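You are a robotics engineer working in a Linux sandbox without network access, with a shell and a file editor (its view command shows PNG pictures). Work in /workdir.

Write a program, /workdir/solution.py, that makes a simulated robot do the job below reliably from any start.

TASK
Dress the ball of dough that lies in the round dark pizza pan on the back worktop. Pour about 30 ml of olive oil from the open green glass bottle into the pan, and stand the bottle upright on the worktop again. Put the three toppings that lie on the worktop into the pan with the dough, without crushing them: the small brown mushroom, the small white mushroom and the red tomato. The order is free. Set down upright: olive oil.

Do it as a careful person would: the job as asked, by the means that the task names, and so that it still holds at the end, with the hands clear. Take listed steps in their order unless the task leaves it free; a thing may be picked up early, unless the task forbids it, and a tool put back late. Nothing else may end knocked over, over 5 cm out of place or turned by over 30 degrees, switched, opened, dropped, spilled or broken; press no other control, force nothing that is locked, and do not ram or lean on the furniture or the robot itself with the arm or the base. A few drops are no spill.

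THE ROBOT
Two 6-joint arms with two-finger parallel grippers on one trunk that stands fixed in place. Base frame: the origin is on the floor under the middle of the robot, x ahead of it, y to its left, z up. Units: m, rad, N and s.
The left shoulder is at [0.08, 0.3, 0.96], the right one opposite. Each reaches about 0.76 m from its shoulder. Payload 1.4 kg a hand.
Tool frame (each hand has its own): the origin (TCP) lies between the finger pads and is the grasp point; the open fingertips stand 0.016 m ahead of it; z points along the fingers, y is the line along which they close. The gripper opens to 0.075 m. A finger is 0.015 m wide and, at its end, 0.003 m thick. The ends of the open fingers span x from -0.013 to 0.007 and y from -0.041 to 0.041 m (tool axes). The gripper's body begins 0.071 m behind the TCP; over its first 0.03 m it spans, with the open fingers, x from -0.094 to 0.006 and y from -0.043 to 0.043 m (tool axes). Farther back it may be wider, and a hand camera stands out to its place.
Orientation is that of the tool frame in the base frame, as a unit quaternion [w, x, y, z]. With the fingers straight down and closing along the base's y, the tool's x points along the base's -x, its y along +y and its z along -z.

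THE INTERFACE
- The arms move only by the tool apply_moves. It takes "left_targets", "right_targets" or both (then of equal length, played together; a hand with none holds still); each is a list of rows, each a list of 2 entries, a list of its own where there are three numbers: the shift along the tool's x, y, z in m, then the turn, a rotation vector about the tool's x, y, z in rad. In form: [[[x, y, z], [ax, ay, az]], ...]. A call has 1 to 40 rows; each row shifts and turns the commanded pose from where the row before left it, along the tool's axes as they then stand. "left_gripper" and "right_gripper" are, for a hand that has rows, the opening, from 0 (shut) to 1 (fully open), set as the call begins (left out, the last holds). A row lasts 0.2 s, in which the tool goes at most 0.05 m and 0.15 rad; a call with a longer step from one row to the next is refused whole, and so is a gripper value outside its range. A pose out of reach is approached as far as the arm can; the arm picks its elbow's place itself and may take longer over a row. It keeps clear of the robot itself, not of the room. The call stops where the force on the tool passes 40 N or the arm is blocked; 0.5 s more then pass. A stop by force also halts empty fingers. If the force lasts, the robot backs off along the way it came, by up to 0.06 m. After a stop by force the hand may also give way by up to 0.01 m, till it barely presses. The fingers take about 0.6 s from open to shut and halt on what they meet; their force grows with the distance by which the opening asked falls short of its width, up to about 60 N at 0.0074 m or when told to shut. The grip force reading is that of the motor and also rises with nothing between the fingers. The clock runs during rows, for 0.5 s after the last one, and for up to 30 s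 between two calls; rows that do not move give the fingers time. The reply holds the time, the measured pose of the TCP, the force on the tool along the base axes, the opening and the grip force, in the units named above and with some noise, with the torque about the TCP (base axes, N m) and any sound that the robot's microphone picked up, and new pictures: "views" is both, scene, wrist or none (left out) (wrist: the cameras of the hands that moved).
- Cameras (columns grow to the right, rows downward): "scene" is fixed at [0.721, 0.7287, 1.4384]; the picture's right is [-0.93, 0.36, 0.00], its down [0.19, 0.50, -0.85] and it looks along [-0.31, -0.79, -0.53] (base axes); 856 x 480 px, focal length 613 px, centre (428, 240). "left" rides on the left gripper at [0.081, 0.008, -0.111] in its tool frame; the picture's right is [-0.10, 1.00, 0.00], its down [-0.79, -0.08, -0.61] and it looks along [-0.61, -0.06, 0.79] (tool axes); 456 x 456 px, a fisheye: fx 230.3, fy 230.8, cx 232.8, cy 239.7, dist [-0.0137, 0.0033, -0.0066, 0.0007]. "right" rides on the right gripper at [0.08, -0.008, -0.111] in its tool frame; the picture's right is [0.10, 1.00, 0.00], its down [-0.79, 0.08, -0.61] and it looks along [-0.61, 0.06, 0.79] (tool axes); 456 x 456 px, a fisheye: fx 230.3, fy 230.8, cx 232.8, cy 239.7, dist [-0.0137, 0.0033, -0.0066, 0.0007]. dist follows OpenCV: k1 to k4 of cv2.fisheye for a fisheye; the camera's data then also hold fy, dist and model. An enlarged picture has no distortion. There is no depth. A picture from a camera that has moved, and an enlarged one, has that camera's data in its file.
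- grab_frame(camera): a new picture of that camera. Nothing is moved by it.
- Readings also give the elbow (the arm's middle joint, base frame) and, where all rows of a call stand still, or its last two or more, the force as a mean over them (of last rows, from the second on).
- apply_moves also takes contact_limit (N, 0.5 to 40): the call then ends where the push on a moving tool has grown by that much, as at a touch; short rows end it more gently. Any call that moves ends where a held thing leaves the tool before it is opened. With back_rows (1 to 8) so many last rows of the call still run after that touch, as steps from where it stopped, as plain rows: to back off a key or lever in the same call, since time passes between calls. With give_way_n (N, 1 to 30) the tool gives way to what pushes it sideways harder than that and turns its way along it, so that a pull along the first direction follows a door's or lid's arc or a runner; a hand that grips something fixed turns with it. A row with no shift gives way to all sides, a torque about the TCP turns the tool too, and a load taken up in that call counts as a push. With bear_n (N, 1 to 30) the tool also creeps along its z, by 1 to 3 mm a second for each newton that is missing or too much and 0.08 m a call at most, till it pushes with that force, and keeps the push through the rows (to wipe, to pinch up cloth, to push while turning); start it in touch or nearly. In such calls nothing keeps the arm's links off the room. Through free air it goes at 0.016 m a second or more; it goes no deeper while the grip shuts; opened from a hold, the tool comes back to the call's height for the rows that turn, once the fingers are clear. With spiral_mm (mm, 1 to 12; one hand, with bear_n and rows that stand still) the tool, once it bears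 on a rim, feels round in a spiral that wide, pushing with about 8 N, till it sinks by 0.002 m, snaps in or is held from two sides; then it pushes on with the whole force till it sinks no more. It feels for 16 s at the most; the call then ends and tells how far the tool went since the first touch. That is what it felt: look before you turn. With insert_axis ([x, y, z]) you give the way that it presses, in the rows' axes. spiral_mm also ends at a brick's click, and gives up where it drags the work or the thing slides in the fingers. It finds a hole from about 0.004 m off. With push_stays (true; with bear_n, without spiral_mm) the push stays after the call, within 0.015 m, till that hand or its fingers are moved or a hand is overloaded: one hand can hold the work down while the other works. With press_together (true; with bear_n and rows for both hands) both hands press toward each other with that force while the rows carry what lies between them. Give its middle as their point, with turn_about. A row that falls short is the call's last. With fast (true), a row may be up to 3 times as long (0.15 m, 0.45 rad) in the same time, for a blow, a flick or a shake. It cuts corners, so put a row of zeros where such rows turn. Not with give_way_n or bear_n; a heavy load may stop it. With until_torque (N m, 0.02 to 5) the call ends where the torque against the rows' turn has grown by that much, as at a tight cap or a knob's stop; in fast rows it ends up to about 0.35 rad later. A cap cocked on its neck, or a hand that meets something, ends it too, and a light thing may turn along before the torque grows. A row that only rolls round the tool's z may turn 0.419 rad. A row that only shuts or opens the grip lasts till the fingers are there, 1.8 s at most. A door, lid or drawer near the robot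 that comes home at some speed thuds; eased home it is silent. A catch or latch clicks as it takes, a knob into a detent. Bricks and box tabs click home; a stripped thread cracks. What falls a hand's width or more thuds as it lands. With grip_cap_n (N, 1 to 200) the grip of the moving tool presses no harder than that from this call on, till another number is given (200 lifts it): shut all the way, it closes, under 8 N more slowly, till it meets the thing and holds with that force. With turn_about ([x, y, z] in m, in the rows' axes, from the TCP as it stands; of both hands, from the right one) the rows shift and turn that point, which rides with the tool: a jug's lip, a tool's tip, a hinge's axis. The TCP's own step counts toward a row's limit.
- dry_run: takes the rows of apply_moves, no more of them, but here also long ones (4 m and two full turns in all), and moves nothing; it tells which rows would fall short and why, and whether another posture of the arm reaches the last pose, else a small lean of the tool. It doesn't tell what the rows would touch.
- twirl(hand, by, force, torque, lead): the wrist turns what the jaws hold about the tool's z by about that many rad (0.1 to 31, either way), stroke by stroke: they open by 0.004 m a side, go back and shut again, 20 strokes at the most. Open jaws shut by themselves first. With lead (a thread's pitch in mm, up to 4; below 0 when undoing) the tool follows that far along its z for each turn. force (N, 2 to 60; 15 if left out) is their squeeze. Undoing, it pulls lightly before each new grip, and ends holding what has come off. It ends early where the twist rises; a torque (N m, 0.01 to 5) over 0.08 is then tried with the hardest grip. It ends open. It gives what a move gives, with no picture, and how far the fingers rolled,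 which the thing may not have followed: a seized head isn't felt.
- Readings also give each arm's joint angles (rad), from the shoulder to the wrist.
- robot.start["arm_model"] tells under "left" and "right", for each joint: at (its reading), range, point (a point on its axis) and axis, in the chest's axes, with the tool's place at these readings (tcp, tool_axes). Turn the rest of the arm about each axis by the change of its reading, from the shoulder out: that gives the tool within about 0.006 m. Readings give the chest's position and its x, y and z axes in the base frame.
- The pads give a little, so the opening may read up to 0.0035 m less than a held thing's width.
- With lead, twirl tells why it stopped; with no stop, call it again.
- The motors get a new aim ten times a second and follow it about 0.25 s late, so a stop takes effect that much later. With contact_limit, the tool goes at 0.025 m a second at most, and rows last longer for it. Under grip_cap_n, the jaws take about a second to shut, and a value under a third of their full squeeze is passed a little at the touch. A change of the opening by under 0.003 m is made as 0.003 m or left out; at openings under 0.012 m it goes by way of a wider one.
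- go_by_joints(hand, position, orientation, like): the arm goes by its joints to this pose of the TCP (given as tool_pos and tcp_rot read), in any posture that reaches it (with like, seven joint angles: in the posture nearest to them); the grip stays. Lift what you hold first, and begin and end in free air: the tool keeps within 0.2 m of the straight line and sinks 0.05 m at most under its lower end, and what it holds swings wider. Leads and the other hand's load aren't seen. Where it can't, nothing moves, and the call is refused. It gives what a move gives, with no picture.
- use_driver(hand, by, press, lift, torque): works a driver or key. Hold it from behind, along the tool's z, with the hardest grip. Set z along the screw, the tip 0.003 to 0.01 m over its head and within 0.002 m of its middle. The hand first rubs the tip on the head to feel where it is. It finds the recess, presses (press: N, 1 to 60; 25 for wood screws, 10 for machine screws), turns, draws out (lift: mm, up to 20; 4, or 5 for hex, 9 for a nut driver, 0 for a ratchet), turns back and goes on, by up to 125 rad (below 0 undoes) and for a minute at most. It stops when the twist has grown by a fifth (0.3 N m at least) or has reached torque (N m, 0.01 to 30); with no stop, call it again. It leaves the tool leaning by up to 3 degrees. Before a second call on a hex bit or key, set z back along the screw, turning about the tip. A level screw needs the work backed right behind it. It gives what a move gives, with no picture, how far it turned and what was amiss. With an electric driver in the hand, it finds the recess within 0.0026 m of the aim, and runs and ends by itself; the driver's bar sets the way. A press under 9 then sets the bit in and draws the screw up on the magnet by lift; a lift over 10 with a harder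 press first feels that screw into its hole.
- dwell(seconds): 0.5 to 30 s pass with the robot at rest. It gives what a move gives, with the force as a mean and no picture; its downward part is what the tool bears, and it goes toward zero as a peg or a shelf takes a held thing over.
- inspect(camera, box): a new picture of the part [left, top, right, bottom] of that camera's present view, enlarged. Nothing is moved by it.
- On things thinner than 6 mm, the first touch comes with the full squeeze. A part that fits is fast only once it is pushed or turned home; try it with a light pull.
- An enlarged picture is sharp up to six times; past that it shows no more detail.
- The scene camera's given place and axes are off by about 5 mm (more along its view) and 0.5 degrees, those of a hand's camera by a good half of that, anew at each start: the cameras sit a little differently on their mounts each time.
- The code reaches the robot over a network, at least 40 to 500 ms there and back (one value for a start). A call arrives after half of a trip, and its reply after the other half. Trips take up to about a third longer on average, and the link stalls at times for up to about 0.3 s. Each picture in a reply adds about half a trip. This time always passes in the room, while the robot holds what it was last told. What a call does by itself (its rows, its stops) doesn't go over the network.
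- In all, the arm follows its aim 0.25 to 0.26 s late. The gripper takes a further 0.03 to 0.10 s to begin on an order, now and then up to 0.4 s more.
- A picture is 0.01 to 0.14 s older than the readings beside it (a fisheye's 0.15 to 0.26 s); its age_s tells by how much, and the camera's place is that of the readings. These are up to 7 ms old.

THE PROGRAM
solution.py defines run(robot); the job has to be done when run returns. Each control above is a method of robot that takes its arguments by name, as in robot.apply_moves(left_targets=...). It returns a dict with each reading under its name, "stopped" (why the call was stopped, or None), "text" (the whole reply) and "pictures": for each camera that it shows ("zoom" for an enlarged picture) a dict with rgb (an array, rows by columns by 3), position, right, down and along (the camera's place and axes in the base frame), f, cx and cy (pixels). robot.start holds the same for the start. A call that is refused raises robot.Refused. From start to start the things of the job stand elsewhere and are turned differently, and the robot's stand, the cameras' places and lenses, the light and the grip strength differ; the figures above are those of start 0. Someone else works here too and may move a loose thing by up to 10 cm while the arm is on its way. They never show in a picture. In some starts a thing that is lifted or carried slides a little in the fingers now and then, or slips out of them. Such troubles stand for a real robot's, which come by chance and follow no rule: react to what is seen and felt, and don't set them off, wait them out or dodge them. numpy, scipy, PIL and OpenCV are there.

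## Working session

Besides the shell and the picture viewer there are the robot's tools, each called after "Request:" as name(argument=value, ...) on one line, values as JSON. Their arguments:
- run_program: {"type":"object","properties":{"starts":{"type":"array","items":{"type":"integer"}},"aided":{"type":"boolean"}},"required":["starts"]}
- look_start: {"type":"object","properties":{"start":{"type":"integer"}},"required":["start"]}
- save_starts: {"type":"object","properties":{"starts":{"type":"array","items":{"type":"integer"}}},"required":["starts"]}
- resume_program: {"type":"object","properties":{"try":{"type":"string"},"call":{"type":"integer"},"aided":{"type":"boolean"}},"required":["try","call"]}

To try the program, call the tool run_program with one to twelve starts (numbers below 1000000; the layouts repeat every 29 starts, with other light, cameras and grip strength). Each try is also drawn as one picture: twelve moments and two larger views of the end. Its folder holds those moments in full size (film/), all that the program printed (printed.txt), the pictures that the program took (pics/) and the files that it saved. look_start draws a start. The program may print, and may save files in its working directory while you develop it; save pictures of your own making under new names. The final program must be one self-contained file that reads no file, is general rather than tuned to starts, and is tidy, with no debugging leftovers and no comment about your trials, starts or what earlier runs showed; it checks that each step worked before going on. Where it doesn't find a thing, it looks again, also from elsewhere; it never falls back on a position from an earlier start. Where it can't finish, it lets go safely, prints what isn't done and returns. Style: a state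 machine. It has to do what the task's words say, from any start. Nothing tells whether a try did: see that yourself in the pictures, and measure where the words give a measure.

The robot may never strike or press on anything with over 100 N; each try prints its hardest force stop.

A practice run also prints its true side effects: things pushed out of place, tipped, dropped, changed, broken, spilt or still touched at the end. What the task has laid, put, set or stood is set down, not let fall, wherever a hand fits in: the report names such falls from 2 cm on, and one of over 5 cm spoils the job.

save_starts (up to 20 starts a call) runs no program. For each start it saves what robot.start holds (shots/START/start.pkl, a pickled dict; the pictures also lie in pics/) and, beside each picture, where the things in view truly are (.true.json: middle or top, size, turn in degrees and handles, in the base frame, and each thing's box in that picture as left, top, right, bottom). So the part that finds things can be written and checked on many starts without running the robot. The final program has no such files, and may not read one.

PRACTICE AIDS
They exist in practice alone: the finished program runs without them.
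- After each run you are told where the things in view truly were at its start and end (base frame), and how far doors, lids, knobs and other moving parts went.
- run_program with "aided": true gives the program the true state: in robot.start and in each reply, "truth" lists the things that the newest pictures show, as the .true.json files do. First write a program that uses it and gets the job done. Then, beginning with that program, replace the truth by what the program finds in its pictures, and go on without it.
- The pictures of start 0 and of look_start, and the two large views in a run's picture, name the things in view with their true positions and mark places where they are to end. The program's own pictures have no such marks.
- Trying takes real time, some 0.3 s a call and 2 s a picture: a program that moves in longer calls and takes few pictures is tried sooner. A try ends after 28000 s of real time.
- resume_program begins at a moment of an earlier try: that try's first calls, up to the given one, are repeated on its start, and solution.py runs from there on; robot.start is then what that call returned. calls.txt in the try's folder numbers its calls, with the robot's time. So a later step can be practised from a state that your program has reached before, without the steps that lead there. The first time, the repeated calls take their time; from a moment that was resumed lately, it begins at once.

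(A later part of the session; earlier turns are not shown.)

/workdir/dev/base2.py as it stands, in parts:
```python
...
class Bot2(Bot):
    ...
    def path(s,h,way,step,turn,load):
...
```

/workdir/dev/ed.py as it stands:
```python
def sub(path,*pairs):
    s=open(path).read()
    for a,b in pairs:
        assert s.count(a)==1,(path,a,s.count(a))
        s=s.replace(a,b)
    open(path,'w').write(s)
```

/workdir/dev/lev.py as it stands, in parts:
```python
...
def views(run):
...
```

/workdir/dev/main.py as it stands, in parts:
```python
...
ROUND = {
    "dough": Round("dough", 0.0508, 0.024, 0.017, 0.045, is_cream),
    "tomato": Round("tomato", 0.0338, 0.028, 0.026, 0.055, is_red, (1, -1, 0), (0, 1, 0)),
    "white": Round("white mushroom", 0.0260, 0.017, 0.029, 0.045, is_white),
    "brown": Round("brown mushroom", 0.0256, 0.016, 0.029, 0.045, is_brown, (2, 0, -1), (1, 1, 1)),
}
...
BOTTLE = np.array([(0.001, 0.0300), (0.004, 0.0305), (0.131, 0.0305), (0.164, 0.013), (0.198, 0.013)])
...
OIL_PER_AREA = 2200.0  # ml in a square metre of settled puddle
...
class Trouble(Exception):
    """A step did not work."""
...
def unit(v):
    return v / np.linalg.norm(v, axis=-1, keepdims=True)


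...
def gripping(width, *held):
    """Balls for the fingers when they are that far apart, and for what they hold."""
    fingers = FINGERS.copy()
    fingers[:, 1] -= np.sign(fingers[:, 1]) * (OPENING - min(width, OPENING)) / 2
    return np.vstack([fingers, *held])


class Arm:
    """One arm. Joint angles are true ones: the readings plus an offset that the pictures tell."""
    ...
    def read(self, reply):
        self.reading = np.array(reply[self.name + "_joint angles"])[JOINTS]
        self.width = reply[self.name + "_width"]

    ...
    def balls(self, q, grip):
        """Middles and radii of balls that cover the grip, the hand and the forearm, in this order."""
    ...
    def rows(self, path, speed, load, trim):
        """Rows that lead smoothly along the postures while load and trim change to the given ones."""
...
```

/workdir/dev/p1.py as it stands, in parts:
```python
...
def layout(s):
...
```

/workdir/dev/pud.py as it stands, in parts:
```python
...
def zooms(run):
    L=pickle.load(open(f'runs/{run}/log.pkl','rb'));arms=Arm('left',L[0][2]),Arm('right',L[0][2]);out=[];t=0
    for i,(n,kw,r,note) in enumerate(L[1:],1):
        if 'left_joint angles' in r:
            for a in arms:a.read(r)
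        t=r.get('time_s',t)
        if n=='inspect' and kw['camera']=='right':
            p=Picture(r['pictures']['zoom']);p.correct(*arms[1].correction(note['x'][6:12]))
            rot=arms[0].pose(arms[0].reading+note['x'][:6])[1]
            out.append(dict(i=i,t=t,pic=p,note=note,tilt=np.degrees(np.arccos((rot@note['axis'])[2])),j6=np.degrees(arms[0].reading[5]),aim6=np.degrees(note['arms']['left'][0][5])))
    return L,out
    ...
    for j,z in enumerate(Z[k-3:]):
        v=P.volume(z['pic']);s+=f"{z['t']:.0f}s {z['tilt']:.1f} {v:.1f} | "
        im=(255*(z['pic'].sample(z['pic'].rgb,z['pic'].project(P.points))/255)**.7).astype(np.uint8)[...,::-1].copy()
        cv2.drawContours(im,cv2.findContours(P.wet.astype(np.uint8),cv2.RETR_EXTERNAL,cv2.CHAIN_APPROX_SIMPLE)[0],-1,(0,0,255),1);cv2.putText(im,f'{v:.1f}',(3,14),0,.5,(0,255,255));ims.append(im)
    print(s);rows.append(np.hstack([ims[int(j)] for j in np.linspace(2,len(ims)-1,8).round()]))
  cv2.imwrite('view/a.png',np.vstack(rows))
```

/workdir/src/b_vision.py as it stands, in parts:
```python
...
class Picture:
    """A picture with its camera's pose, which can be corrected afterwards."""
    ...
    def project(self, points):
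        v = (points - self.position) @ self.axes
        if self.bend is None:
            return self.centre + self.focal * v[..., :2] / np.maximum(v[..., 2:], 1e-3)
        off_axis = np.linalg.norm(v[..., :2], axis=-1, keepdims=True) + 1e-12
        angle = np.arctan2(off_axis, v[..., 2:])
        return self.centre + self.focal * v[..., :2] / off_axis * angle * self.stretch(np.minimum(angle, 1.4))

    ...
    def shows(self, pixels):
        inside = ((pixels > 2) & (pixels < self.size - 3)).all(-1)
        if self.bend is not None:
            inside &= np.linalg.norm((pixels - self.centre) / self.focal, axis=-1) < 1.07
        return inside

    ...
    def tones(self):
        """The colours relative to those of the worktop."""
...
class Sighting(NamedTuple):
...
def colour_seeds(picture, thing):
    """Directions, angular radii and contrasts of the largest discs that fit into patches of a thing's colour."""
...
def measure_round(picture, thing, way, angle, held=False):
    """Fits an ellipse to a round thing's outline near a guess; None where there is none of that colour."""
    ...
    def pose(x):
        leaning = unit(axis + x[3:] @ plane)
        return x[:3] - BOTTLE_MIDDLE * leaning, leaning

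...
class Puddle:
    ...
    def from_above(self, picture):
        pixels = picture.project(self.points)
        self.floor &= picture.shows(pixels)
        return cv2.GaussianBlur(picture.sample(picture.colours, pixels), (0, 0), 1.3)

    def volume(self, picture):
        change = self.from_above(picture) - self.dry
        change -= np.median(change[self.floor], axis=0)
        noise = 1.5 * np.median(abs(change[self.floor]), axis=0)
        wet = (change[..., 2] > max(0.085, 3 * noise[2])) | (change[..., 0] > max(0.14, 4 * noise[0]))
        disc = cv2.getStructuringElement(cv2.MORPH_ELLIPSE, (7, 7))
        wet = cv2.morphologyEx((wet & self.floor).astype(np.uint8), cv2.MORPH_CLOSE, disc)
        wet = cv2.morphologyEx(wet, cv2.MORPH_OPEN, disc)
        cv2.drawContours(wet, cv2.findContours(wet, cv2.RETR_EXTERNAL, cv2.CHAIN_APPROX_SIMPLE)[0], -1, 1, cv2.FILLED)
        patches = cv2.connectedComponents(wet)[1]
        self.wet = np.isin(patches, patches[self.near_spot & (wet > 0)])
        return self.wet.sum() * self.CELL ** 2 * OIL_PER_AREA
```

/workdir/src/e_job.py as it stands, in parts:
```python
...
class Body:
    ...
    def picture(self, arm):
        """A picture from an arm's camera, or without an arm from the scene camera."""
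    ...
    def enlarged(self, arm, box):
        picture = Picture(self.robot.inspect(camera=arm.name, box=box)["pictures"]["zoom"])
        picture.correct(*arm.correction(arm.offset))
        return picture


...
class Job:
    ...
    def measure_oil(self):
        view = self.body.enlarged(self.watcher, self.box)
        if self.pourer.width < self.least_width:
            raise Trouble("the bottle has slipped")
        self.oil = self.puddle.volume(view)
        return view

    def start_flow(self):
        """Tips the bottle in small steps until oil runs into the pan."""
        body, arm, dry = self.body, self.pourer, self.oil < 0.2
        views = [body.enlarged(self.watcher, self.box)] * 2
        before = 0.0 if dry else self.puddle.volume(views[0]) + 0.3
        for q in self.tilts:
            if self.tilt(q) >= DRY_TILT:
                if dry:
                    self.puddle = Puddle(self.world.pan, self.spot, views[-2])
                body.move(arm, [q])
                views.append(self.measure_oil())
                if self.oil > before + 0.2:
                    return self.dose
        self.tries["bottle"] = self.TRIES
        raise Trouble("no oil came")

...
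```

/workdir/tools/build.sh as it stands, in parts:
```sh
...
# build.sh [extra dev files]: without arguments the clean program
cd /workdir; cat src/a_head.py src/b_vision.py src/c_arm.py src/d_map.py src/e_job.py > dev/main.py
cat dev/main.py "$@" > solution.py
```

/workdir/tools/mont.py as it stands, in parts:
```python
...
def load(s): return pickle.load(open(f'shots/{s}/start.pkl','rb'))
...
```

View /workdir/view/a.png

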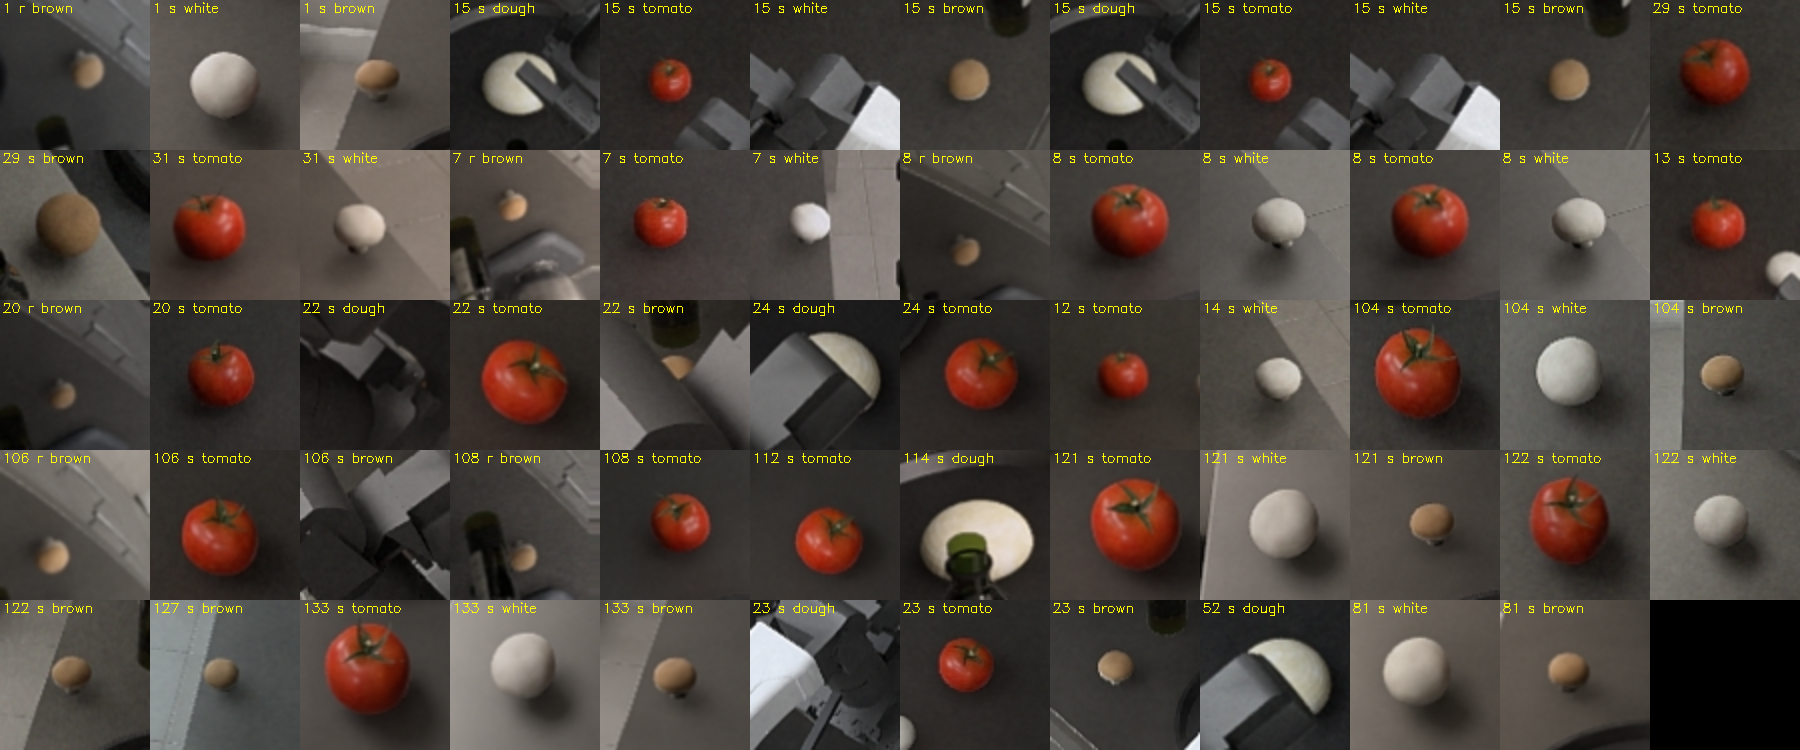

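```bash
cd /workdir && cat > /tmp/t.py <<'EOF'
import sys;sys.path.insert(0,'dev')
from data import *
from p1 import layout
for run,cam,k in sorted(set(pickle.load(open('/tmp/miss.pkl','rb')))):
    if cam!='scene': continue
    L=pickle.load(open(f'runs/{run}/log.pkl','rb'));p=[Picture(r['pictures'][cam]) for n,kw,r,_ in L[1:8] if n=='grab_frame' and kw['camera']==cam][0]
    T=np.r_[layout(int(run.split('start')[1])%29)[k],.846];u=p.project(T);th=ROUND[k]
    if not p.shows(u): continue
    S=[(th.radius/np.sin(a),c) for w,a,c in colour_seeds(p,th) if np.linalg.norm(p.project(p.position+w)-u)<18];d=np.linalg.norm(T-p.position)
    s=measure_round(p,th,unit(T-p.position),th.radius/d)
    print(run[9:],k,f'd{d:.2f}',p.tones[int(u[1]),int(u[0])],np.array(S).ravel(),s and f'q{s.quality:.2f} d{np.linalg.norm(s.offset):.2f}')
EOF
python /tmp/t.py
```

```text
1 brown d1.19 [0.742 0.174 0.244] [1.621 0.585] q0.71 d1.49
1 white d0.80 [ 1.183 -0.012 -0.002] [] q0.85 d0.83
15 brown d1.61 [0.975 0.179 0.232] [1.66  1.054] q1.00 d1.66
15 dough d1.83 [ 0.613 -0.018 -0.065] [2.581 1.344] q0.90 d1.81
15 tomato d2.07 [0.096 0.708 0.73 ] [2.682 0.705] q0.92 d2.04
15 white d1.99 [ 0.658 -0.034 -0.073] [1.109 0.678] None
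29 brown d1.04 [0.16  0.226 0.293] [1.953 0.385] q0.71 d1.16
29 tomato d1.34 [-0.102  0.924  0.259] [2.039 0.589] q0.77 d1.35
31 tomato d1.18 [0.606 0.55  0.048] [1.681 0.565] q0.79 d1.20
31 white d1.20 [ 1.13  -0.016  0.   ] [] q0.69 d1.39
7 tomato d1.36 [0.581 0.833 0.211] [1.638 0.886] q0.90 d1.40
7 white d1.29 [ 1.433 -0.051 -0.066] [] q0.75 d1.32
8 tomato d1.13 [-0.187  1.059  0.696] [1.931 0.293 3.97  0.338] q0.88 d1.13
8 white d1.18 [0.84  0.004 0.019] [] q0.71 d1.38
13 tomato d1.64 [0.934 0.585 0.067] [1.897 0.88 ] q0.96 d1.66
20 tomato d1.28 [0.153 0.907 0.203] [1.852 0.701] q0.83 d1.28
22 brown d1.16 [0.761 0.127 0.151] [1.984 1.017] None
22 dough d1.04 [-0.688 -0.037 -0.099] [3.087 0.82 ] None
22 tomato d0.94 [0.173 0.787 0.737] [1.445 0.376 5.209 0.455] q0.98 d0.93
24 dough d1.36 [ 0.771 -0.027 -0.064] [3.471 1.01 ] q0.56 d1.13
24 tomato d1.32 [0.711 0.737 0.182] [2.127 0.308 7.024 0.473] q0.96 d1.33
12 tomato d1.74 [0.676 0.673 0.085] [2.116 0.796] q0.79 d1.79
14 white d1.20 [ 1.248 -0.017 -0.012] [] q0.77 d1.38
104 brown d1.16 [0.685 0.215 0.28 ] [1.388 0.854] q0.85 d1.38
104 tomato d0.83 [0.323 0.878 0.444] [1.307 0.634 4.214 0.483] q0.90 d0.84
104 white d0.80 [ 1.185 -0.015 -0.002] [] q0.83 d0.83
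106 brown d1.50 [ 0.126 -0.034 -0.065] [] None
106 tomato d1.24 [0.302 0.38  0.468] [1.781 0.339] q0.94 d1.24
108 tomato d1.20 [0.116 0.968 0.671] [1.779 0.287] q0.88 d1.18
112 tomato d1.42 [0.185 0.795 0.777] [2.224 0.528] q0.96 d1.43
114 dough d0.99 [ 1.449 -0.03  -0.011] [1.578 1.56  2.149 0.258 2.568 0.935] q0.83 d0.97
121 brown d1.16 [0.611 0.186 0.239] [1.465 0.818] q0.69 d1.42
121 tomato d0.84 [0.415 0.662 0.308] [1.607 0.517 3.614 0.506] q0.90 d0.85
121 white d0.81 [ 1.069 -0.012 -0.002] [] q0.81 d0.85
122 brown d1.15 [0.388 0.206 0.27 ] [1.664 0.591] q0.73 d1.16
122 tomato d0.80 [0.037 0.856 0.526] [ 1.604  0.493  3.168 -0.057  4.047  0.424] q0.88 d0.81
122 white d0.85 [ 0.972 -0.002  0.015] [] q0.75 d0.93
127 brown d1.25 [0.25  0.215 0.269] [1.814 0.531] q0.90 d1.51
133 brown d1.16 [0.65  0.19  0.247] [1.614 0.721] q0.88 d1.42
133 tomato d0.81 [0.141 0.872 0.486] [1.368 0.511 3.287 0.298] q0.96 d0.83
133 white d0.81 [ 0.929 -0.006  0.006] [] q0.58 d0.94
23 brown d1.88 [0.498 0.223 0.272] [1.864 1.102] q0.94 d1.90
23 dough d1.80 [-0.204 -0.036 -0.036] [] None
23 tomato d1.70 [0.074 1.093 0.583] [2.532 0.3   2.708 0.341 7.19  0.292] q1.00 d1.69
52 dough d1.40 [-0.049 -0.038 -0.005] [2.765 1.311] q0.56 d1.31
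81 brown d1.19 [0.442 0.218 0.285] [1.467 0.745] q0.94 d1.35
81 white d0.78 [ 0.977 -0.013  0.004] [] q0.75 d0.80
```

```bash
cd /workdir && cat > dev/sd.py <<'EOF'
from data import *
np.set_printoptions(precision=0,suppress=True,linewidth=250,floatmode='fixed')
def one(run):
    L=pickle.load(open(f'runs/{run}/log.pkl','rb'));arms=Arm('left',L[0][2]),Arm('right',L[0][2]);A=dict(zip(('left','right'),arms))
    for i,(n,kw,r,note) in enumerate(L[1:-1],1):
        if 'left_joint angles' in r:
            for a in arms:a.read(r)
        if n=='apply_moves' and note['state']=='place_topping' and kw.get('grip_cap_n',200)<100:
            h='left' if 'left_targets' in kw else 'right';pos=A[h].pose()[0]
            def T(j,near): return min([t for t in L[j][2]['truth'] if t['name'] in('mushroom','tomato')],key=lambda t:np.linalg.norm(np.array(t['centre'])-near))
            t0=T(i-1,pos);c=np.array(t0['centre']);t1=T(i,c);t2=T(i+1,c);t3=T(min(i+5,len(L)-1),c)
            pan=[t for t in L[0][2]['truth'] if t['name']=='pizza pan'][0]['centre']
            f=lambda t:f"{(np.array(t['centre'])-c)*1e3} t{t['tilt']} y{t['yaw']:.0f}"
            print(run[9:],i,note['target'][:3],f"r{np.linalg.norm(c[:2]-pan[:2])*1e3:.0f} foot{(t0['foot_top_z'][0]-.824)*1e3:.0f} t{t0['tilt']} y{t0['yaw']:.0f} w{L[i-1][2][h+'_width']*1e3:.0f} Fz{L[i-1][2][h+'_wrist_force'][2]} held{note['held']*1e3} | open {f(t1)} | back {f(t2)} | later {f(t3)}")
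for run in sys.argv[1:]: one(run)
EOF
python dev/sd.py $(ls runs | grep -E '^(015|019)')
```

```text
1 165 whi r116 foot6 t1 y-74 w48 Fz-1.3 held[-5.  0. 15.] | open [ 0.  0. -6.] t0 y-74 | back [ 0.  0. -6.] t0 y-74 | later [ 0.  0. -6.] t0 y-74
1 204 tom r105 foot3 t2 y17 w62 Fz1.0 held[-1.  0.  4.] | open [ 1.  0. -4.] t0 y17 | back [ 1.  0. -4.] t0 y17 | later [ 1.  0. -4.] t0 y17
1 241 bro r109 foot8 t1 y-94 w46 Fz-1.5 held[-5. -0. 20.] | open [ 0.  0. -8.] t0 y-94 | back [ 0.  0. -8.] t0 y-94 | later [ 0.  0. -8.] t0 y-94
15 168 whi r111 foot3 t0 y146 w46 Fz1.6 held[-3. -0.  6.] | open [ 0.  0. -3.] t0 y146 | back [ 0.  0. -3.] t0 y146 | later [ 0.  0. -3.] t0 y146
15 204 tom r104 foot3 t1 y-22 w61 Fz0.5 held[-3.  0.  5.] | open [ 0.  0. -4.] t0 y-22 | back [ 0.  0. -4.] t0 y-22 | later [ 0.  0. -4.] t0 y-22
15 240 bro r110 foot6 t1 y132 w46 Fz1.3 held[-5.  0.  9.] | open [ 0.  1. -7.] t0 y132 | back [ 0.  1. -7.] t0 y132 | later [ 0.  1. -7.] t0 y132
29 172 whi r104 foot0 t0 y28 w45 Fz0.6 held[0. 0. 8.] | open [ 0. -1.  0.] t0 y28 | back [ 0. -1.  0.] t0 y28 | later [ 0. -1.  0.] t0 y28
29 207 tom r102 foot5 t1 y-146 w61 Fz1.2 held[1. 0. 6.] | open [ 0.  0. -5.] t0 y-146 | back [ 0.  0. -5.] t0 y-146 | later [ 0.  0. -5.] t0 y-146
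29 241 bro r110 foot7 t0 y-166 w46 Fz1.0 held[-7.  0. 13.] | open [ 0.  0. -7.] t0 y-166 | back [ 0.  0. -7.] t0 y-166 | later [ 0.  0. -7.] t0 y-166
31 165 whi r99 foot0 t0 y-65 w48 Fz0.8 held[3. 0. 0.] | open [0. 0. 0.] t0 y-65 | back [0. 0. 0.] t0 y-65 | later [0. 0. 0.] t0 y-65
31 200 tom r102 foot-2 t4 y-166 w63 Fz0.5 held[ 5.  0. -2.] | open [ 1. -2. -1.] t0 y-166 | back [ 0. -2. -1.] t0 y-163 | later [ 0. -2. -1.] t0 y-163
31 257 bro r96 foot4 t1 y122 w47 Fz0.9 held[1. 0. 0.] | open [ 0.  0. -4.] t0 y122 | back [ 0.  0. -4.] t0 y122 | later [ 0.  0. -4.] t0 y122
7 158 whi r124 foot5 t0 y-39 w44 Fz-2.5 held[-12.   0.  18.] | open [ 0.  0. -5.] t0 y-38 | back [ 0.  0. -5.] t0 y-38 | later [ 0.  0. -5.] t0 y-38
7 200 tom r107 foot3 t1 y96 w62 Fz0.3 held[-4.  0.  7.] | open [ 0.  0. -3.] t0 y96 | back [ 0.  0. -3.] t0 y96 | later [ 0.  0. -3.] t0 y96
7 236 bro r107 foot8 t1 y-148 w46 Fz1.5 held[ 1. -0.  7.] | open [ 0.  0. -8.] t0 y-148 | back [ 0.  0. -8.] t0 y-148 | later [ 0.  0. -8.] t0 y-148
8 225 whi r109 foot0 t1 y154 w46 Fz2.5 held[-2.  0.  8.] | open [0. 0. 0.] t0 y155 | back [0. 0. 0.] t0 y155 | later [0. 0. 0.] t0 y155
8 296 bro r117 foot0 t0 y-95 w43 Fz-1.4 held[-4.  0. 18.] | open [0. 0. 0.] t0 y-95 | back [0. 0. 0.] t0 y-95 | later [0. 0. 0.] t0 y-95
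104 162 whi r103 foot2 t1 y-10 w46 Fz2.3 held[-2. -0. -1.] | open [ 1.  0. -2.] t0 y-10 | back [ 1.  0. -2.] t0 y-10 | later [ 1.  0. -2.] t0 y-10
104 198 tom r102 foot3 t4 y-24 w61 Fz0.6 held[ 7. -0.  2.] | open [ 5. -3. -6.] t9 y-24 | back [ 2.  0. -6.] t0 y-25 | later [ 2.  0. -6.] t0 y-25
104 233 bro r97 foot4 t5 y-43 w46 Fz1.1 held[ 1. -0.  2.] | open [ 1.  2. -7.] t0 y-42 | back [ 1.  2. -7.] t0 y-42 | later [ 1.  2. -7.] t0 y-42
106 162 whi r105 foot3 t1 y117 w45 Fz0.9 held[-1.  0. -1.] | open [-1.  1. -4.] t0 y117 | back [-1.  1. -4.] t0 y117 | later [-1.  1. -4.] t0 y117
106 198 tom r101 foot0 t5 y-87 w61 Fz1.5 held[ 5. -0.  2.] | open [ 1.  2. -4.] t0 y-87 | back [ 1.  2. -4.] t0 y-87 | later [ 1.  2. -4.] t0 y-87
106 235 bro r97 foot-2 t4 y-164 w44 Fz1.7 held[-2. -0. -1.] | open [-1. -1.  0.] t0 y-164 | back [-1. -1.  0.] t0 y-164 | later [-1. -1.  0.] t0 y-164
108 156 whi r98 foot6 t0 y-118 w45 Fz1.1 held[2. 0. 3.] | open [ 0.  0. -6.] t0 y-118 | back [ 0.  0. -6.] t0 y-118 | later [ 0.  0. -6.] t0 y-118
108 196 tom r97 foot2 t2 y-69 w62 Fz-0.8 held[6. 0. 2.] | open [ 1.  1. -3.] t0 y-69 | back [ 1.  1. -3.] t0 y-69 | later [ 1.  1. -3.] t0 y-69
108 234 bro r96 foot5 t0 y-105 w45 Fz1.0 held[5. 0. 2.] | open [ 0.  0. -6.] t0 y-105 | back [ 0.  0. -6.] t0 y-105 | later [ 0.  0. -6.] t0 y-105
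110 201 whi r110 foot-12 t44 y-8 w45 Fz1.9 held[ 2. -0.  3.] | open [ 0.  0. -9.] t44 y-7 | back [ 0.  0. -9.] t44 y-7 | later [ 0.  0. -9.] t44 y-7
110 235 tom r99 foot4 t0 y111 w60 Fz1.3 held[ 5. -0.  2.] | open [ 0. -1. -4.] t0 y111 | back [ 0. -1. -4.] t0 y111 | later [ 0. -1. -4.] t0 y111
110 270 bro r93 foot3 t1 y119 w46 Fz1.8 held[-2.  0.  0.] | open [ 0.  0. -3.] t0 y119 | back [ 0.  0. -3.] t0 y119 | later [ 0.  0. -3.] t0 y119
112 158 whi r100 foot3 t0 y-22 w45 Fz1.9 held[3. 0. 1.] | open [ 0.  0. -4.] t0 y-22 | back [ 0.  0. -4.] t0 y-22 | later [ 0.  0. -4.] t0 y-22
112 194 tom r105 foot-2 t7 y-162 w61 Fz1.2 held[-3.  0.  6.] | open [-3.  0. -2.] t0 y-162 | back [-3.  0. -2.] t0 y-162 | later [-3.  0. -2.] t0 y-162
112 235 bro r96 foot3 t0 y133 w47 Fz1.6 held[-0. -0. -1.] | open [ 0.  0. -3.] t0 y133 | back [ 0.  0. -3.] t0 y133 | later [ 0.  0. -3.] t0 y133
114 162 whi r94 foot3 t0 y-106 w44 Fz1.8 held[-1. -0.  0.] | open [ 0.  0. -3.] t0 y-106 | back [ 0.  0. -3.] t0 y-106 | later [ 0.  0. -3.] t0 y-106
114 200 tom r112 foot0 t1 y130 w60 Fz1.2 held[ 1.  0. -1.] | open [ 0. -1.  0.] t0 y130 | back [ 0. -1.  0.] t0 y130 | later [ 0. -1.  0.] t0 y130
114 236 bro r119 foot1 t1 y117 w47 Fz1.2 held[-2.  0. -0.] | open [ 0.  0. -2.] t0 y117 | back [ 0.  0. -2.] t0 y117 | later [ 0.  0. -2.] t0 y117
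121 173 whi r103 foot6 t1 y85 w46 Fz-0.1 held[ 5. -0.  3.] | open [ 0.  0. -7.] t0 y85 | back [ 0.  0. -7.] t0 y85 | later [ 0.  0. -7.] t0 y85
121 214 tom r98 foot2 t1 y18 w61 Fz0.5 held[-4. -0.  0.] | open [ 5.  0. -3.] t11 y19 | back [ 5.  0. -3.] t11 y19 | later [ 5.  0. -3.] t11 y19
121 251 bro r96 foot1 t0 y-96 w46 Fz1.0 held[ 4. -0.  2.] | open [ 0.  0. -1.] t0 y-96 | back [-1.  0. -1.] t0 y-89 | later [-1.  0. -1.] t0 y-89
122 168 whi r98 foot6 t1 y-76 w46 Fz1.2 held[4. 0. 2.] | open [ 0.  0. -7.] t0 y-76 | back [ 0.  0. -7.] t0 y-76 | later [ 0.  0. -7.] t0 y-76
122 209 tom r97 foot1 t3 y-62 w60 Fz0.1 held[3. 0. 4.] | open [ 0.  2. -3.] t0 y-62 | back [ 0.  2. -3.] t0 y-62 | later [ 0.  2. -3.] t0 y-62
122 242 bro r103 foot-1 t6 y-120 w46 Fz1.7 held[0. 0. 2.] | open [-6. 16. -5.] t46 y-145 | back [-13.  17.  -6.] t45 y-130 | later [-15.  16.  -6.] t44 y-132
127 168 whi r102 foot-3 t6 y93 w46 Fz2.3 held[ 2. -0. -1.] | open [-1.  2.  0.] t0 y93 | back [-1.  2.  0.] t0 y93 | later [-1.  2.  0.] t0 y93
127 211 tom r101 foot-2 t3 y-59 w59 Fz1.2 held[ 1.  0. -1.] | open [0. 2. 0.] t0 y-60 | back [-1.  1.  0.] t0 y-55 | later [-1.  1.  0.] t0 y-55
127 246 bro r98 foot2 t4 y-92 w46 Fz0.9 held[ 4. -0.  2.] | open [ 1.  1. -5.] t0 y-92 | back [ 1.  1. -5.] t0 y-92 | later [ 1.  1. -5.] t0 y-92
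133 173 whi r100 foot5 t1 y-7 w45 Fz1.3 held[3. 0. 1.] | open [ 0.  0. -6.] t0 y-6 | back [ 0.  0. -6.] t0 y-6 | later [ 0.  0. -6.] t0 y-6
133 209 tom r106 foot7 t1 y-42 w60 Fz1.1 held[5. 0. 1.] | open [ 0.  1. -8.] t0 y-42 | back [ 0.  1. -8.] t0 y-42 | later [ 0.  1. -8.] t0 y-42
133 248 bro r98 foot9 t0 y-61 w46 Fz1.7 held[ 5. -0.  1.] | open [ 0.  0. -9.] t0 y-61 | back [ 0.  0. -9.] t0 y-61 | later [ 0.  0. -9.] t0 y-61
```

```bash
cd /workdir && python dev/pud.py 019_start104 019_start106 019_start133 019_start112 019_start108
```

```text
019_start104 [456 456] [443.1 443.1]
86s 90.2 0.0 | 87s 91.2 0.0 | 88s 91.9 2.6 | 89s 91.9 6.2 | 90s 91.9 9.4 | 91s 91.9 10.3 | 92s 92.4 13.0 | 93s 92.4 15.2 | 94s 92.4 17.8 | 96s 92.4 28.5 | 106s 86.7 30.2 | 139s 0.9 18.0 | 
019_start106 [456 456] [435.3 435.3]
105s 89.6 0.0 | 106s 90.5 0.0 | 108s 91.2 3.2 | 110s 91.2 6.7 | 111s 91.2 10.1 | 113s 91.2 12.9 | 114s 91.2 15.0 | 116s 91.2 17.2 | 118s 91.2 18.4 | 119s 91.6 19.2 | 121s 92.1 22.1 | 132s 86.5 28.2 | 168s 0.8 27.9 | 
019_start133 [456 456] [437.7 437.7]
98s 88.6 0.0 | 100s 89.1 0.0 | 102s 90.0 0.3 | 103s 90.0 3.5 | 104s 90.0 6.4 | 106s 90.0 8.6 | 107s 90.0 9.1 | 109s 90.6 10.3 | 110s 90.6 13.3 | 112s 90.6 16.0 | 113s 90.6 19.7 | 123s 85.4 21.7 | 126s 90.9 22.3 | 128s 91.2 23.9 | 129s 91.2 24.9 | 131s 91.2 26.3 | 141s 85.8 28.8 | 178s 0.7 21.7 | 
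019_start112 [456 456] [437.5 437.5]
105s 86.6 0.0 | 107s 87.5 0.0 | 109s 88.5 0.3 | 110s 88.5 5.0 | 112s 88.5 6.6 | 114s 88.9 9.4 | 116s 88.9 12.4 | 118s 88.9 15.1 | 119s 88.9 17.4 | 121s 88.9 19.0 | 123s 88.9 20.2 | 125s 89.4 21.1 | 126s 89.4 22.6 | 128s 89.4 23.3 | 130s 89.8 24.8 | 132s 89.8 26.6 | 142s 83.8 32.9 | 180s 1.5 30.8 | 
019_start108 [456 456] [435.8 435.8]
89s 88.2 0.0 | 90s 89.0 0.0 | 92s 89.6 2.3 | 93s 89.6 6.7 | 95s 89.6 8.5 | 96s 89.6 11.5 | 97s 89.6 13.9 | 99s 89.6 15.9 | 100s 89.6 16.9 | 102s 90.1 17.8 | 103s 90.4 19.2 | 104s 90.4 21.8 | 106s 90.4 23.5 | 107s 90.4 25.6 | 117s 84.9 29.0 | 151s 1.3 23.9 | 
```

View /workdir/view/a.png

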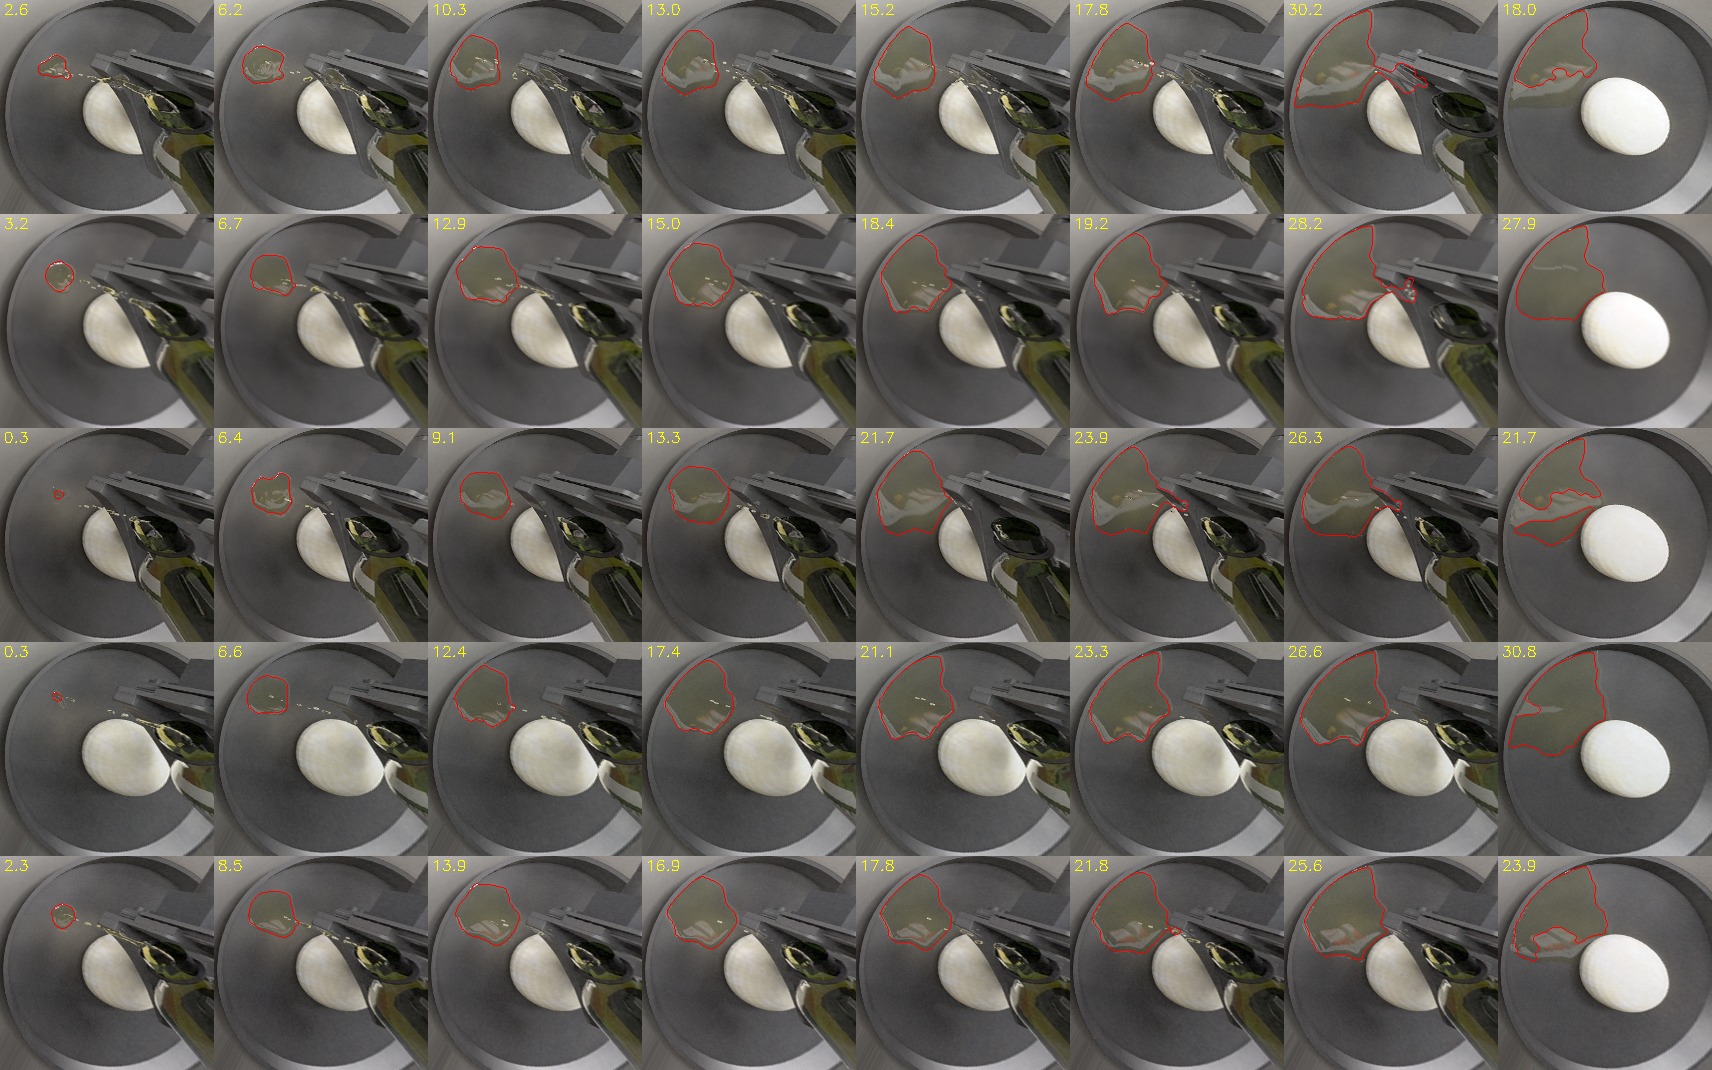

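```bash
cd /workdir && cat > /tmp/e.py <<'EOF'
import sys;sys.path.insert(0,'dev')
from ed import sub
sub('src/b_vision.py',('''    def volume(self, picture):
        change = self.from_above(picture) - self.dry
        change -= np.median(change[self.floor], axis=0)
        noise = 1.5 * np.median(abs(change[self.floor]), axis=0)
''','''    def wet(self, picture, middles, radii):
        """The cells that the puddle covers, as far as the balls round the pouring arm do not hide them."""
        offsets = middles - picture.position
        widths = np.sqrt(1 - radii ** 2 / (offsets ** 2).sum(1))
        change = self.from_above(picture) - self.dry
        floor = self.floor & (unit(self.points - picture.position) @ unit(offsets).T < widths).all(-1)
        change -= np.median(change[self.floor], axis=0)
        noise = 1.5 * np.median(abs(change[self.floor]), axis=0)
'''),('''(wet & self.floor).astype''','''(wet & floor).astype'''),
('''        self.wet = np.isin(patches, patches[self.near_spot & (wet > 0)])
        return self.wet.sum() * self.CELL ** 2 * OIL_PER_AREA
''','''        return np.isin(patches, patches[self.near_spot & (wet > 0)])

    def volume(self, picture, balls):
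        return self.wet(picture, *balls).sum() * self.CELL ** 2 * OIL_PER_AREA
'''))
sub('src/e_job.py',('''        view = self.body.enlarged(self.watcher, self.box)
        if self.pourer.width < self.least_width:
            raise Trouble("the bottle has slipped")
        self.oil = self.puddle.volume(view)
''','''        arm, view = self.pourer, self.body.enlarged(self.watcher, self.box)
        if arm.width < self.least_width:
            raise Trouble("the bottle has slipped")
        self.oil = self.puddle.volume(view, arm.balls(arm.reading + arm.offset, arm.grip))
'''),('''        views = [body.enlarged(self.watcher, self.box)] * 2
        before = 0.0 if dry else self.puddle.volume(views[0]) + 0.3
''','''        views = [body.enlarged(self.watcher, self.box) if dry else self.measure_oil()] * 2
        before = 0.0 if dry else self.oil + 0.3
'''))
sub('dev/pud.py',("out.append(dict(i=i,","a=arms[0];h=np.array([0.018,0.05,0.08,0.11,0.135,0.165,0.187]);B=a.balls(a.reading+note['x'][:6],gripping(a.width,np.c_[note['foot']+h[:,None]*note['axis'],np.interp(h,*BOTTLE.T)+.002]))\n            out.append(dict(B=B,i=i,"),
("v=P.volume(z['pic']);","v=P.volume(z['pic'],z['B']);W=P.wet(z['pic'],*z['B']);o=z['B'][0]-z['pic'].position;H=~(unit(P.points-z['pic'].position)@unit(o).T<np.sqrt(1-z['B'][1]**2/(o**2).sum(1))).all(-1);"),
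("cv2.drawContours(im,cv2.findContours(P.wet.astype","cv2.drawContours(im,cv2.findContours(H.astype(np.uint8),cv2.RETR_EXTERNAL,cv2.CHAIN_APPROX_SIMPLE)[0],-1,(255,255,0),1);cv2.drawContours(im,cv2.findContours(W.astype"),
("print(s);rows","print(s[-130:]);rows"),("np.linspace(2,len(ims)-1,8).round()","[len(ims)//2,-4,-3,-2]"),("np.vstack(rows))","np.vstack([np.hstack(rows[k:k+2]) for k in range(0,len(rows)-1,2)]))"))
EOF
python /tmp/e.py; tools/build.sh dev/hook.py; python dev/pud.py $(ls runs | grep ^019)
```

```text
019_start104 [456 456] [443.1 443.1]
| 90s 91.9 9.4 | 91s 91.9 10.3 | 92s 92.4 13.0 | 93s 92.4 15.2 | 94s 92.4 17.8 | 96s 92.4 24.0 | 106s 86.7 29.9 | 139s 0.9 18.0 | 
019_start106 [456 456] [435.3 435.3]
91.2 12.9 | 114s 91.2 15.0 | 116s 91.2 17.2 | 118s 91.2 18.4 | 119s 91.6 19.2 | 121s 92.1 22.1 | 132s 86.5 28.1 | 168s 0.8 27.9 | 
019_start108 [456 456] [435.8 435.8]
89.6 16.9 | 102s 90.1 17.8 | 103s 90.4 19.2 | 104s 90.4 21.8 | 106s 90.4 23.5 | 107s 90.4 25.6 | 117s 84.9 29.0 | 151s 1.3 23.9 | 
019_start110 [456 456] [455.6 455.6]
90.9 18.8 | 114s 90.9 20.7 | 116s 90.9 21.8 | 117s 91.4 23.5 | 118s 91.4 24.9 | 120s 91.4 26.1 | 130s 85.5 30.2 | 167s 1.2 32.9 | 
019_start112 [456 456] [437.5 437.5]
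88.9 20.2 | 125s 89.4 21.1 | 126s 89.4 22.6 | 128s 89.4 23.3 | 130s 89.8 24.8 | 132s 89.8 26.6 | 142s 83.8 32.9 | 180s 1.5 30.8 | 
019_start114 [456 456] [411.1 411.1]
s 91.9 13.9 | 98s 91.9 16.9 | 99s 91.9 19.5 | 101s 91.9 21.5 | 102s 91.9 23.4 | 103s 91.9 25.0 | 114s 86.3 28.9 | 146s 0.6 29.8 | 
019_start121 [456 456] [428.2 428.2]
93.2 14.4 | 138s 93.2 17.1 | 140s 93.2 23.6 | 151s 87.6 24.5 | 154s 93.7 23.3 | 156s 93.8 26.2 | 167s 88.0 30.4 | 213s 0.8 31.1 | 
019_start122 [456 456] [441.7 441.7]
91.4 20.3 | 108s 85.3 24.8 | 110s 91.4 25.2 | 112s 91.8 25.3 | 113s 91.8 25.8 | 114s 92.2 26.7 | 124s 86.7 30.6 | 161s 0.5 36.6 | 
019_start127 [456 456] [428.2 428.2]
89.7 14.4 | 158s 90.4 16.6 | 160s 90.5 19.5 | 162s 90.5 21.8 | 164s 90.5 24.0 | 166s 90.5 25.8 | 178s 84.6 29.9 | 222s 0.5 35.3 | 
019_start133 [456 456] [437.7 437.7]
90.6 19.7 | 123s 85.4 21.7 | 126s 90.9 22.3 | 128s 91.2 23.9 | 129s 91.2 24.9 | 131s 91.2 26.3 | 141s 85.8 28.8 | 178s 0.7 21.7 | 
```

View /workdir/view/a.png

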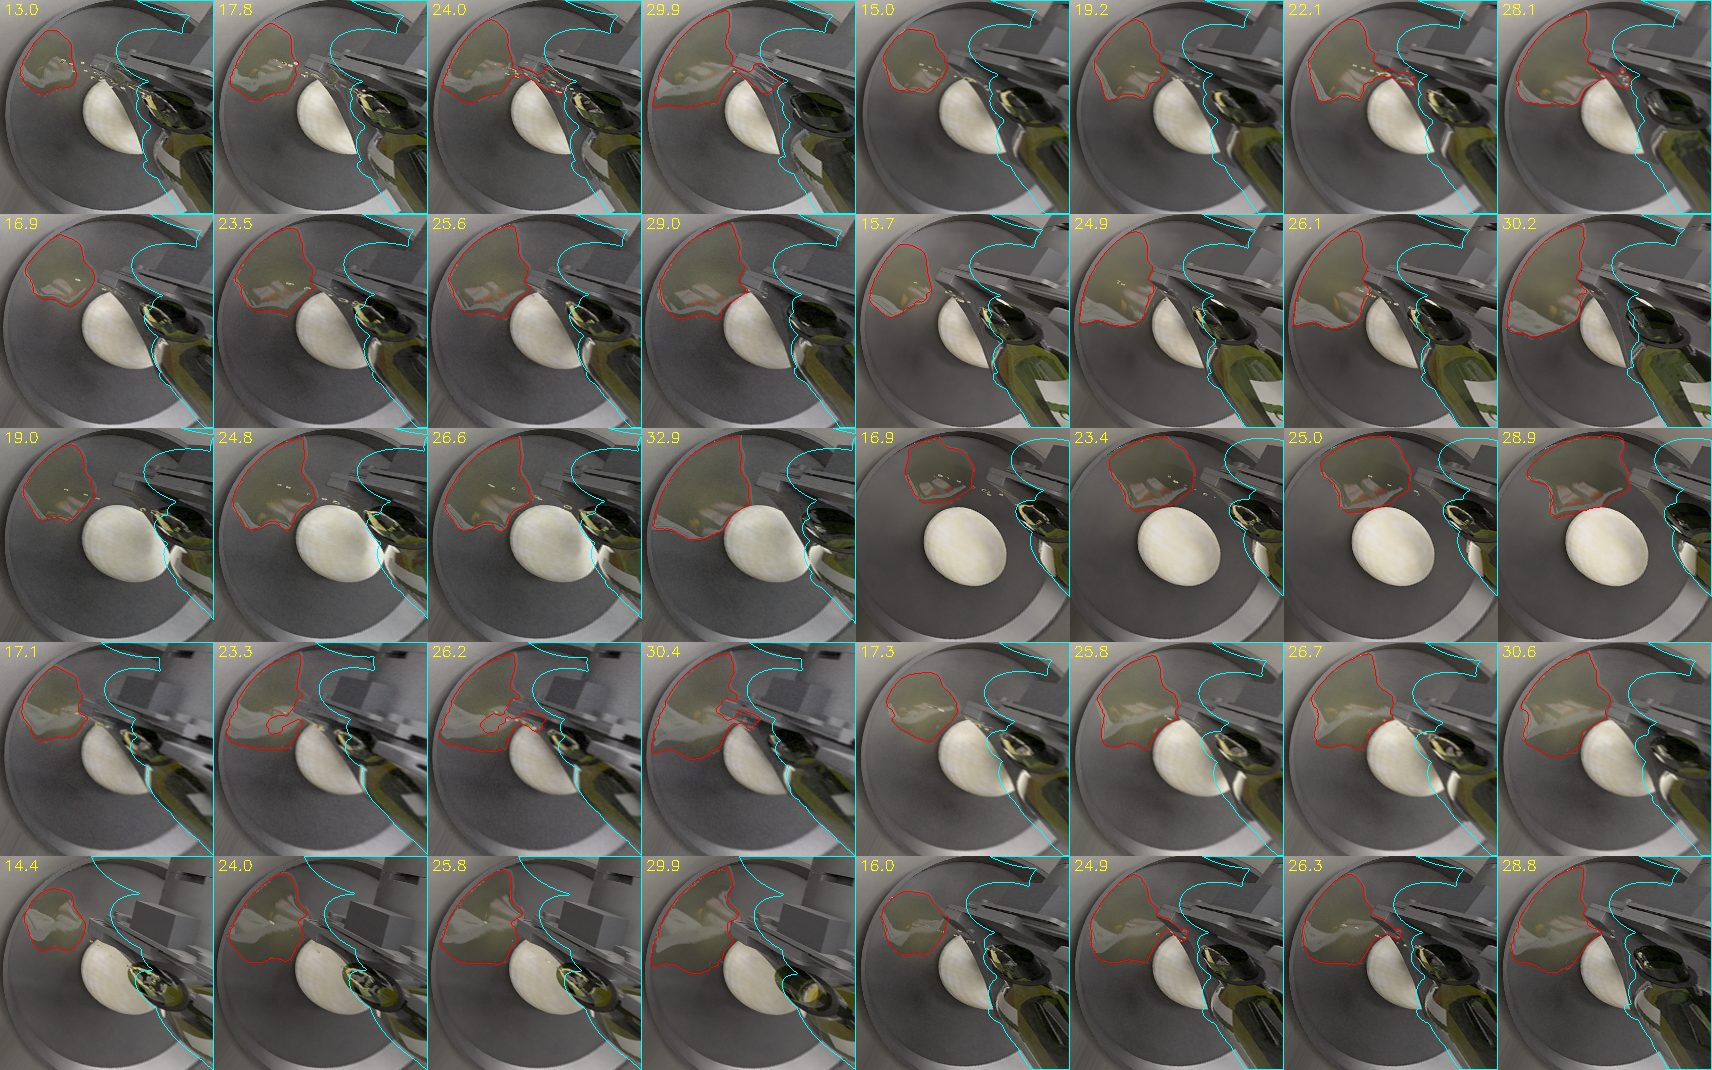

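```bash
cd /workdir && cat > /tmp/t.py <<'EOF'
import sys;sys.path.insert(0,'dev')
from pud import *
ims=[]
for run in('019_start104','019_start112'):
    L,Z=zooms(run);z=Z[-4];p=z['pic'];im=cv2.resize((255*(p.rgb[...,::-1]/255)**.7).astype(np.uint8),None,fx=2,fy=2,interpolation=cv2.INTER_CUBIC)
    for m,r in zip(*z['B']):
        u=p.project(m);cv2.circle(im,tuple((2*u).astype(int)),int(2*p.focal[0]*r/np.linalg.norm(m-p.position)),(255,255,0),1)
    ims.append(im)
cv2.imwrite('view/a.png',np.hstack(ims))
EOF
python /tmp/t.py
```

```text
(no output)
```

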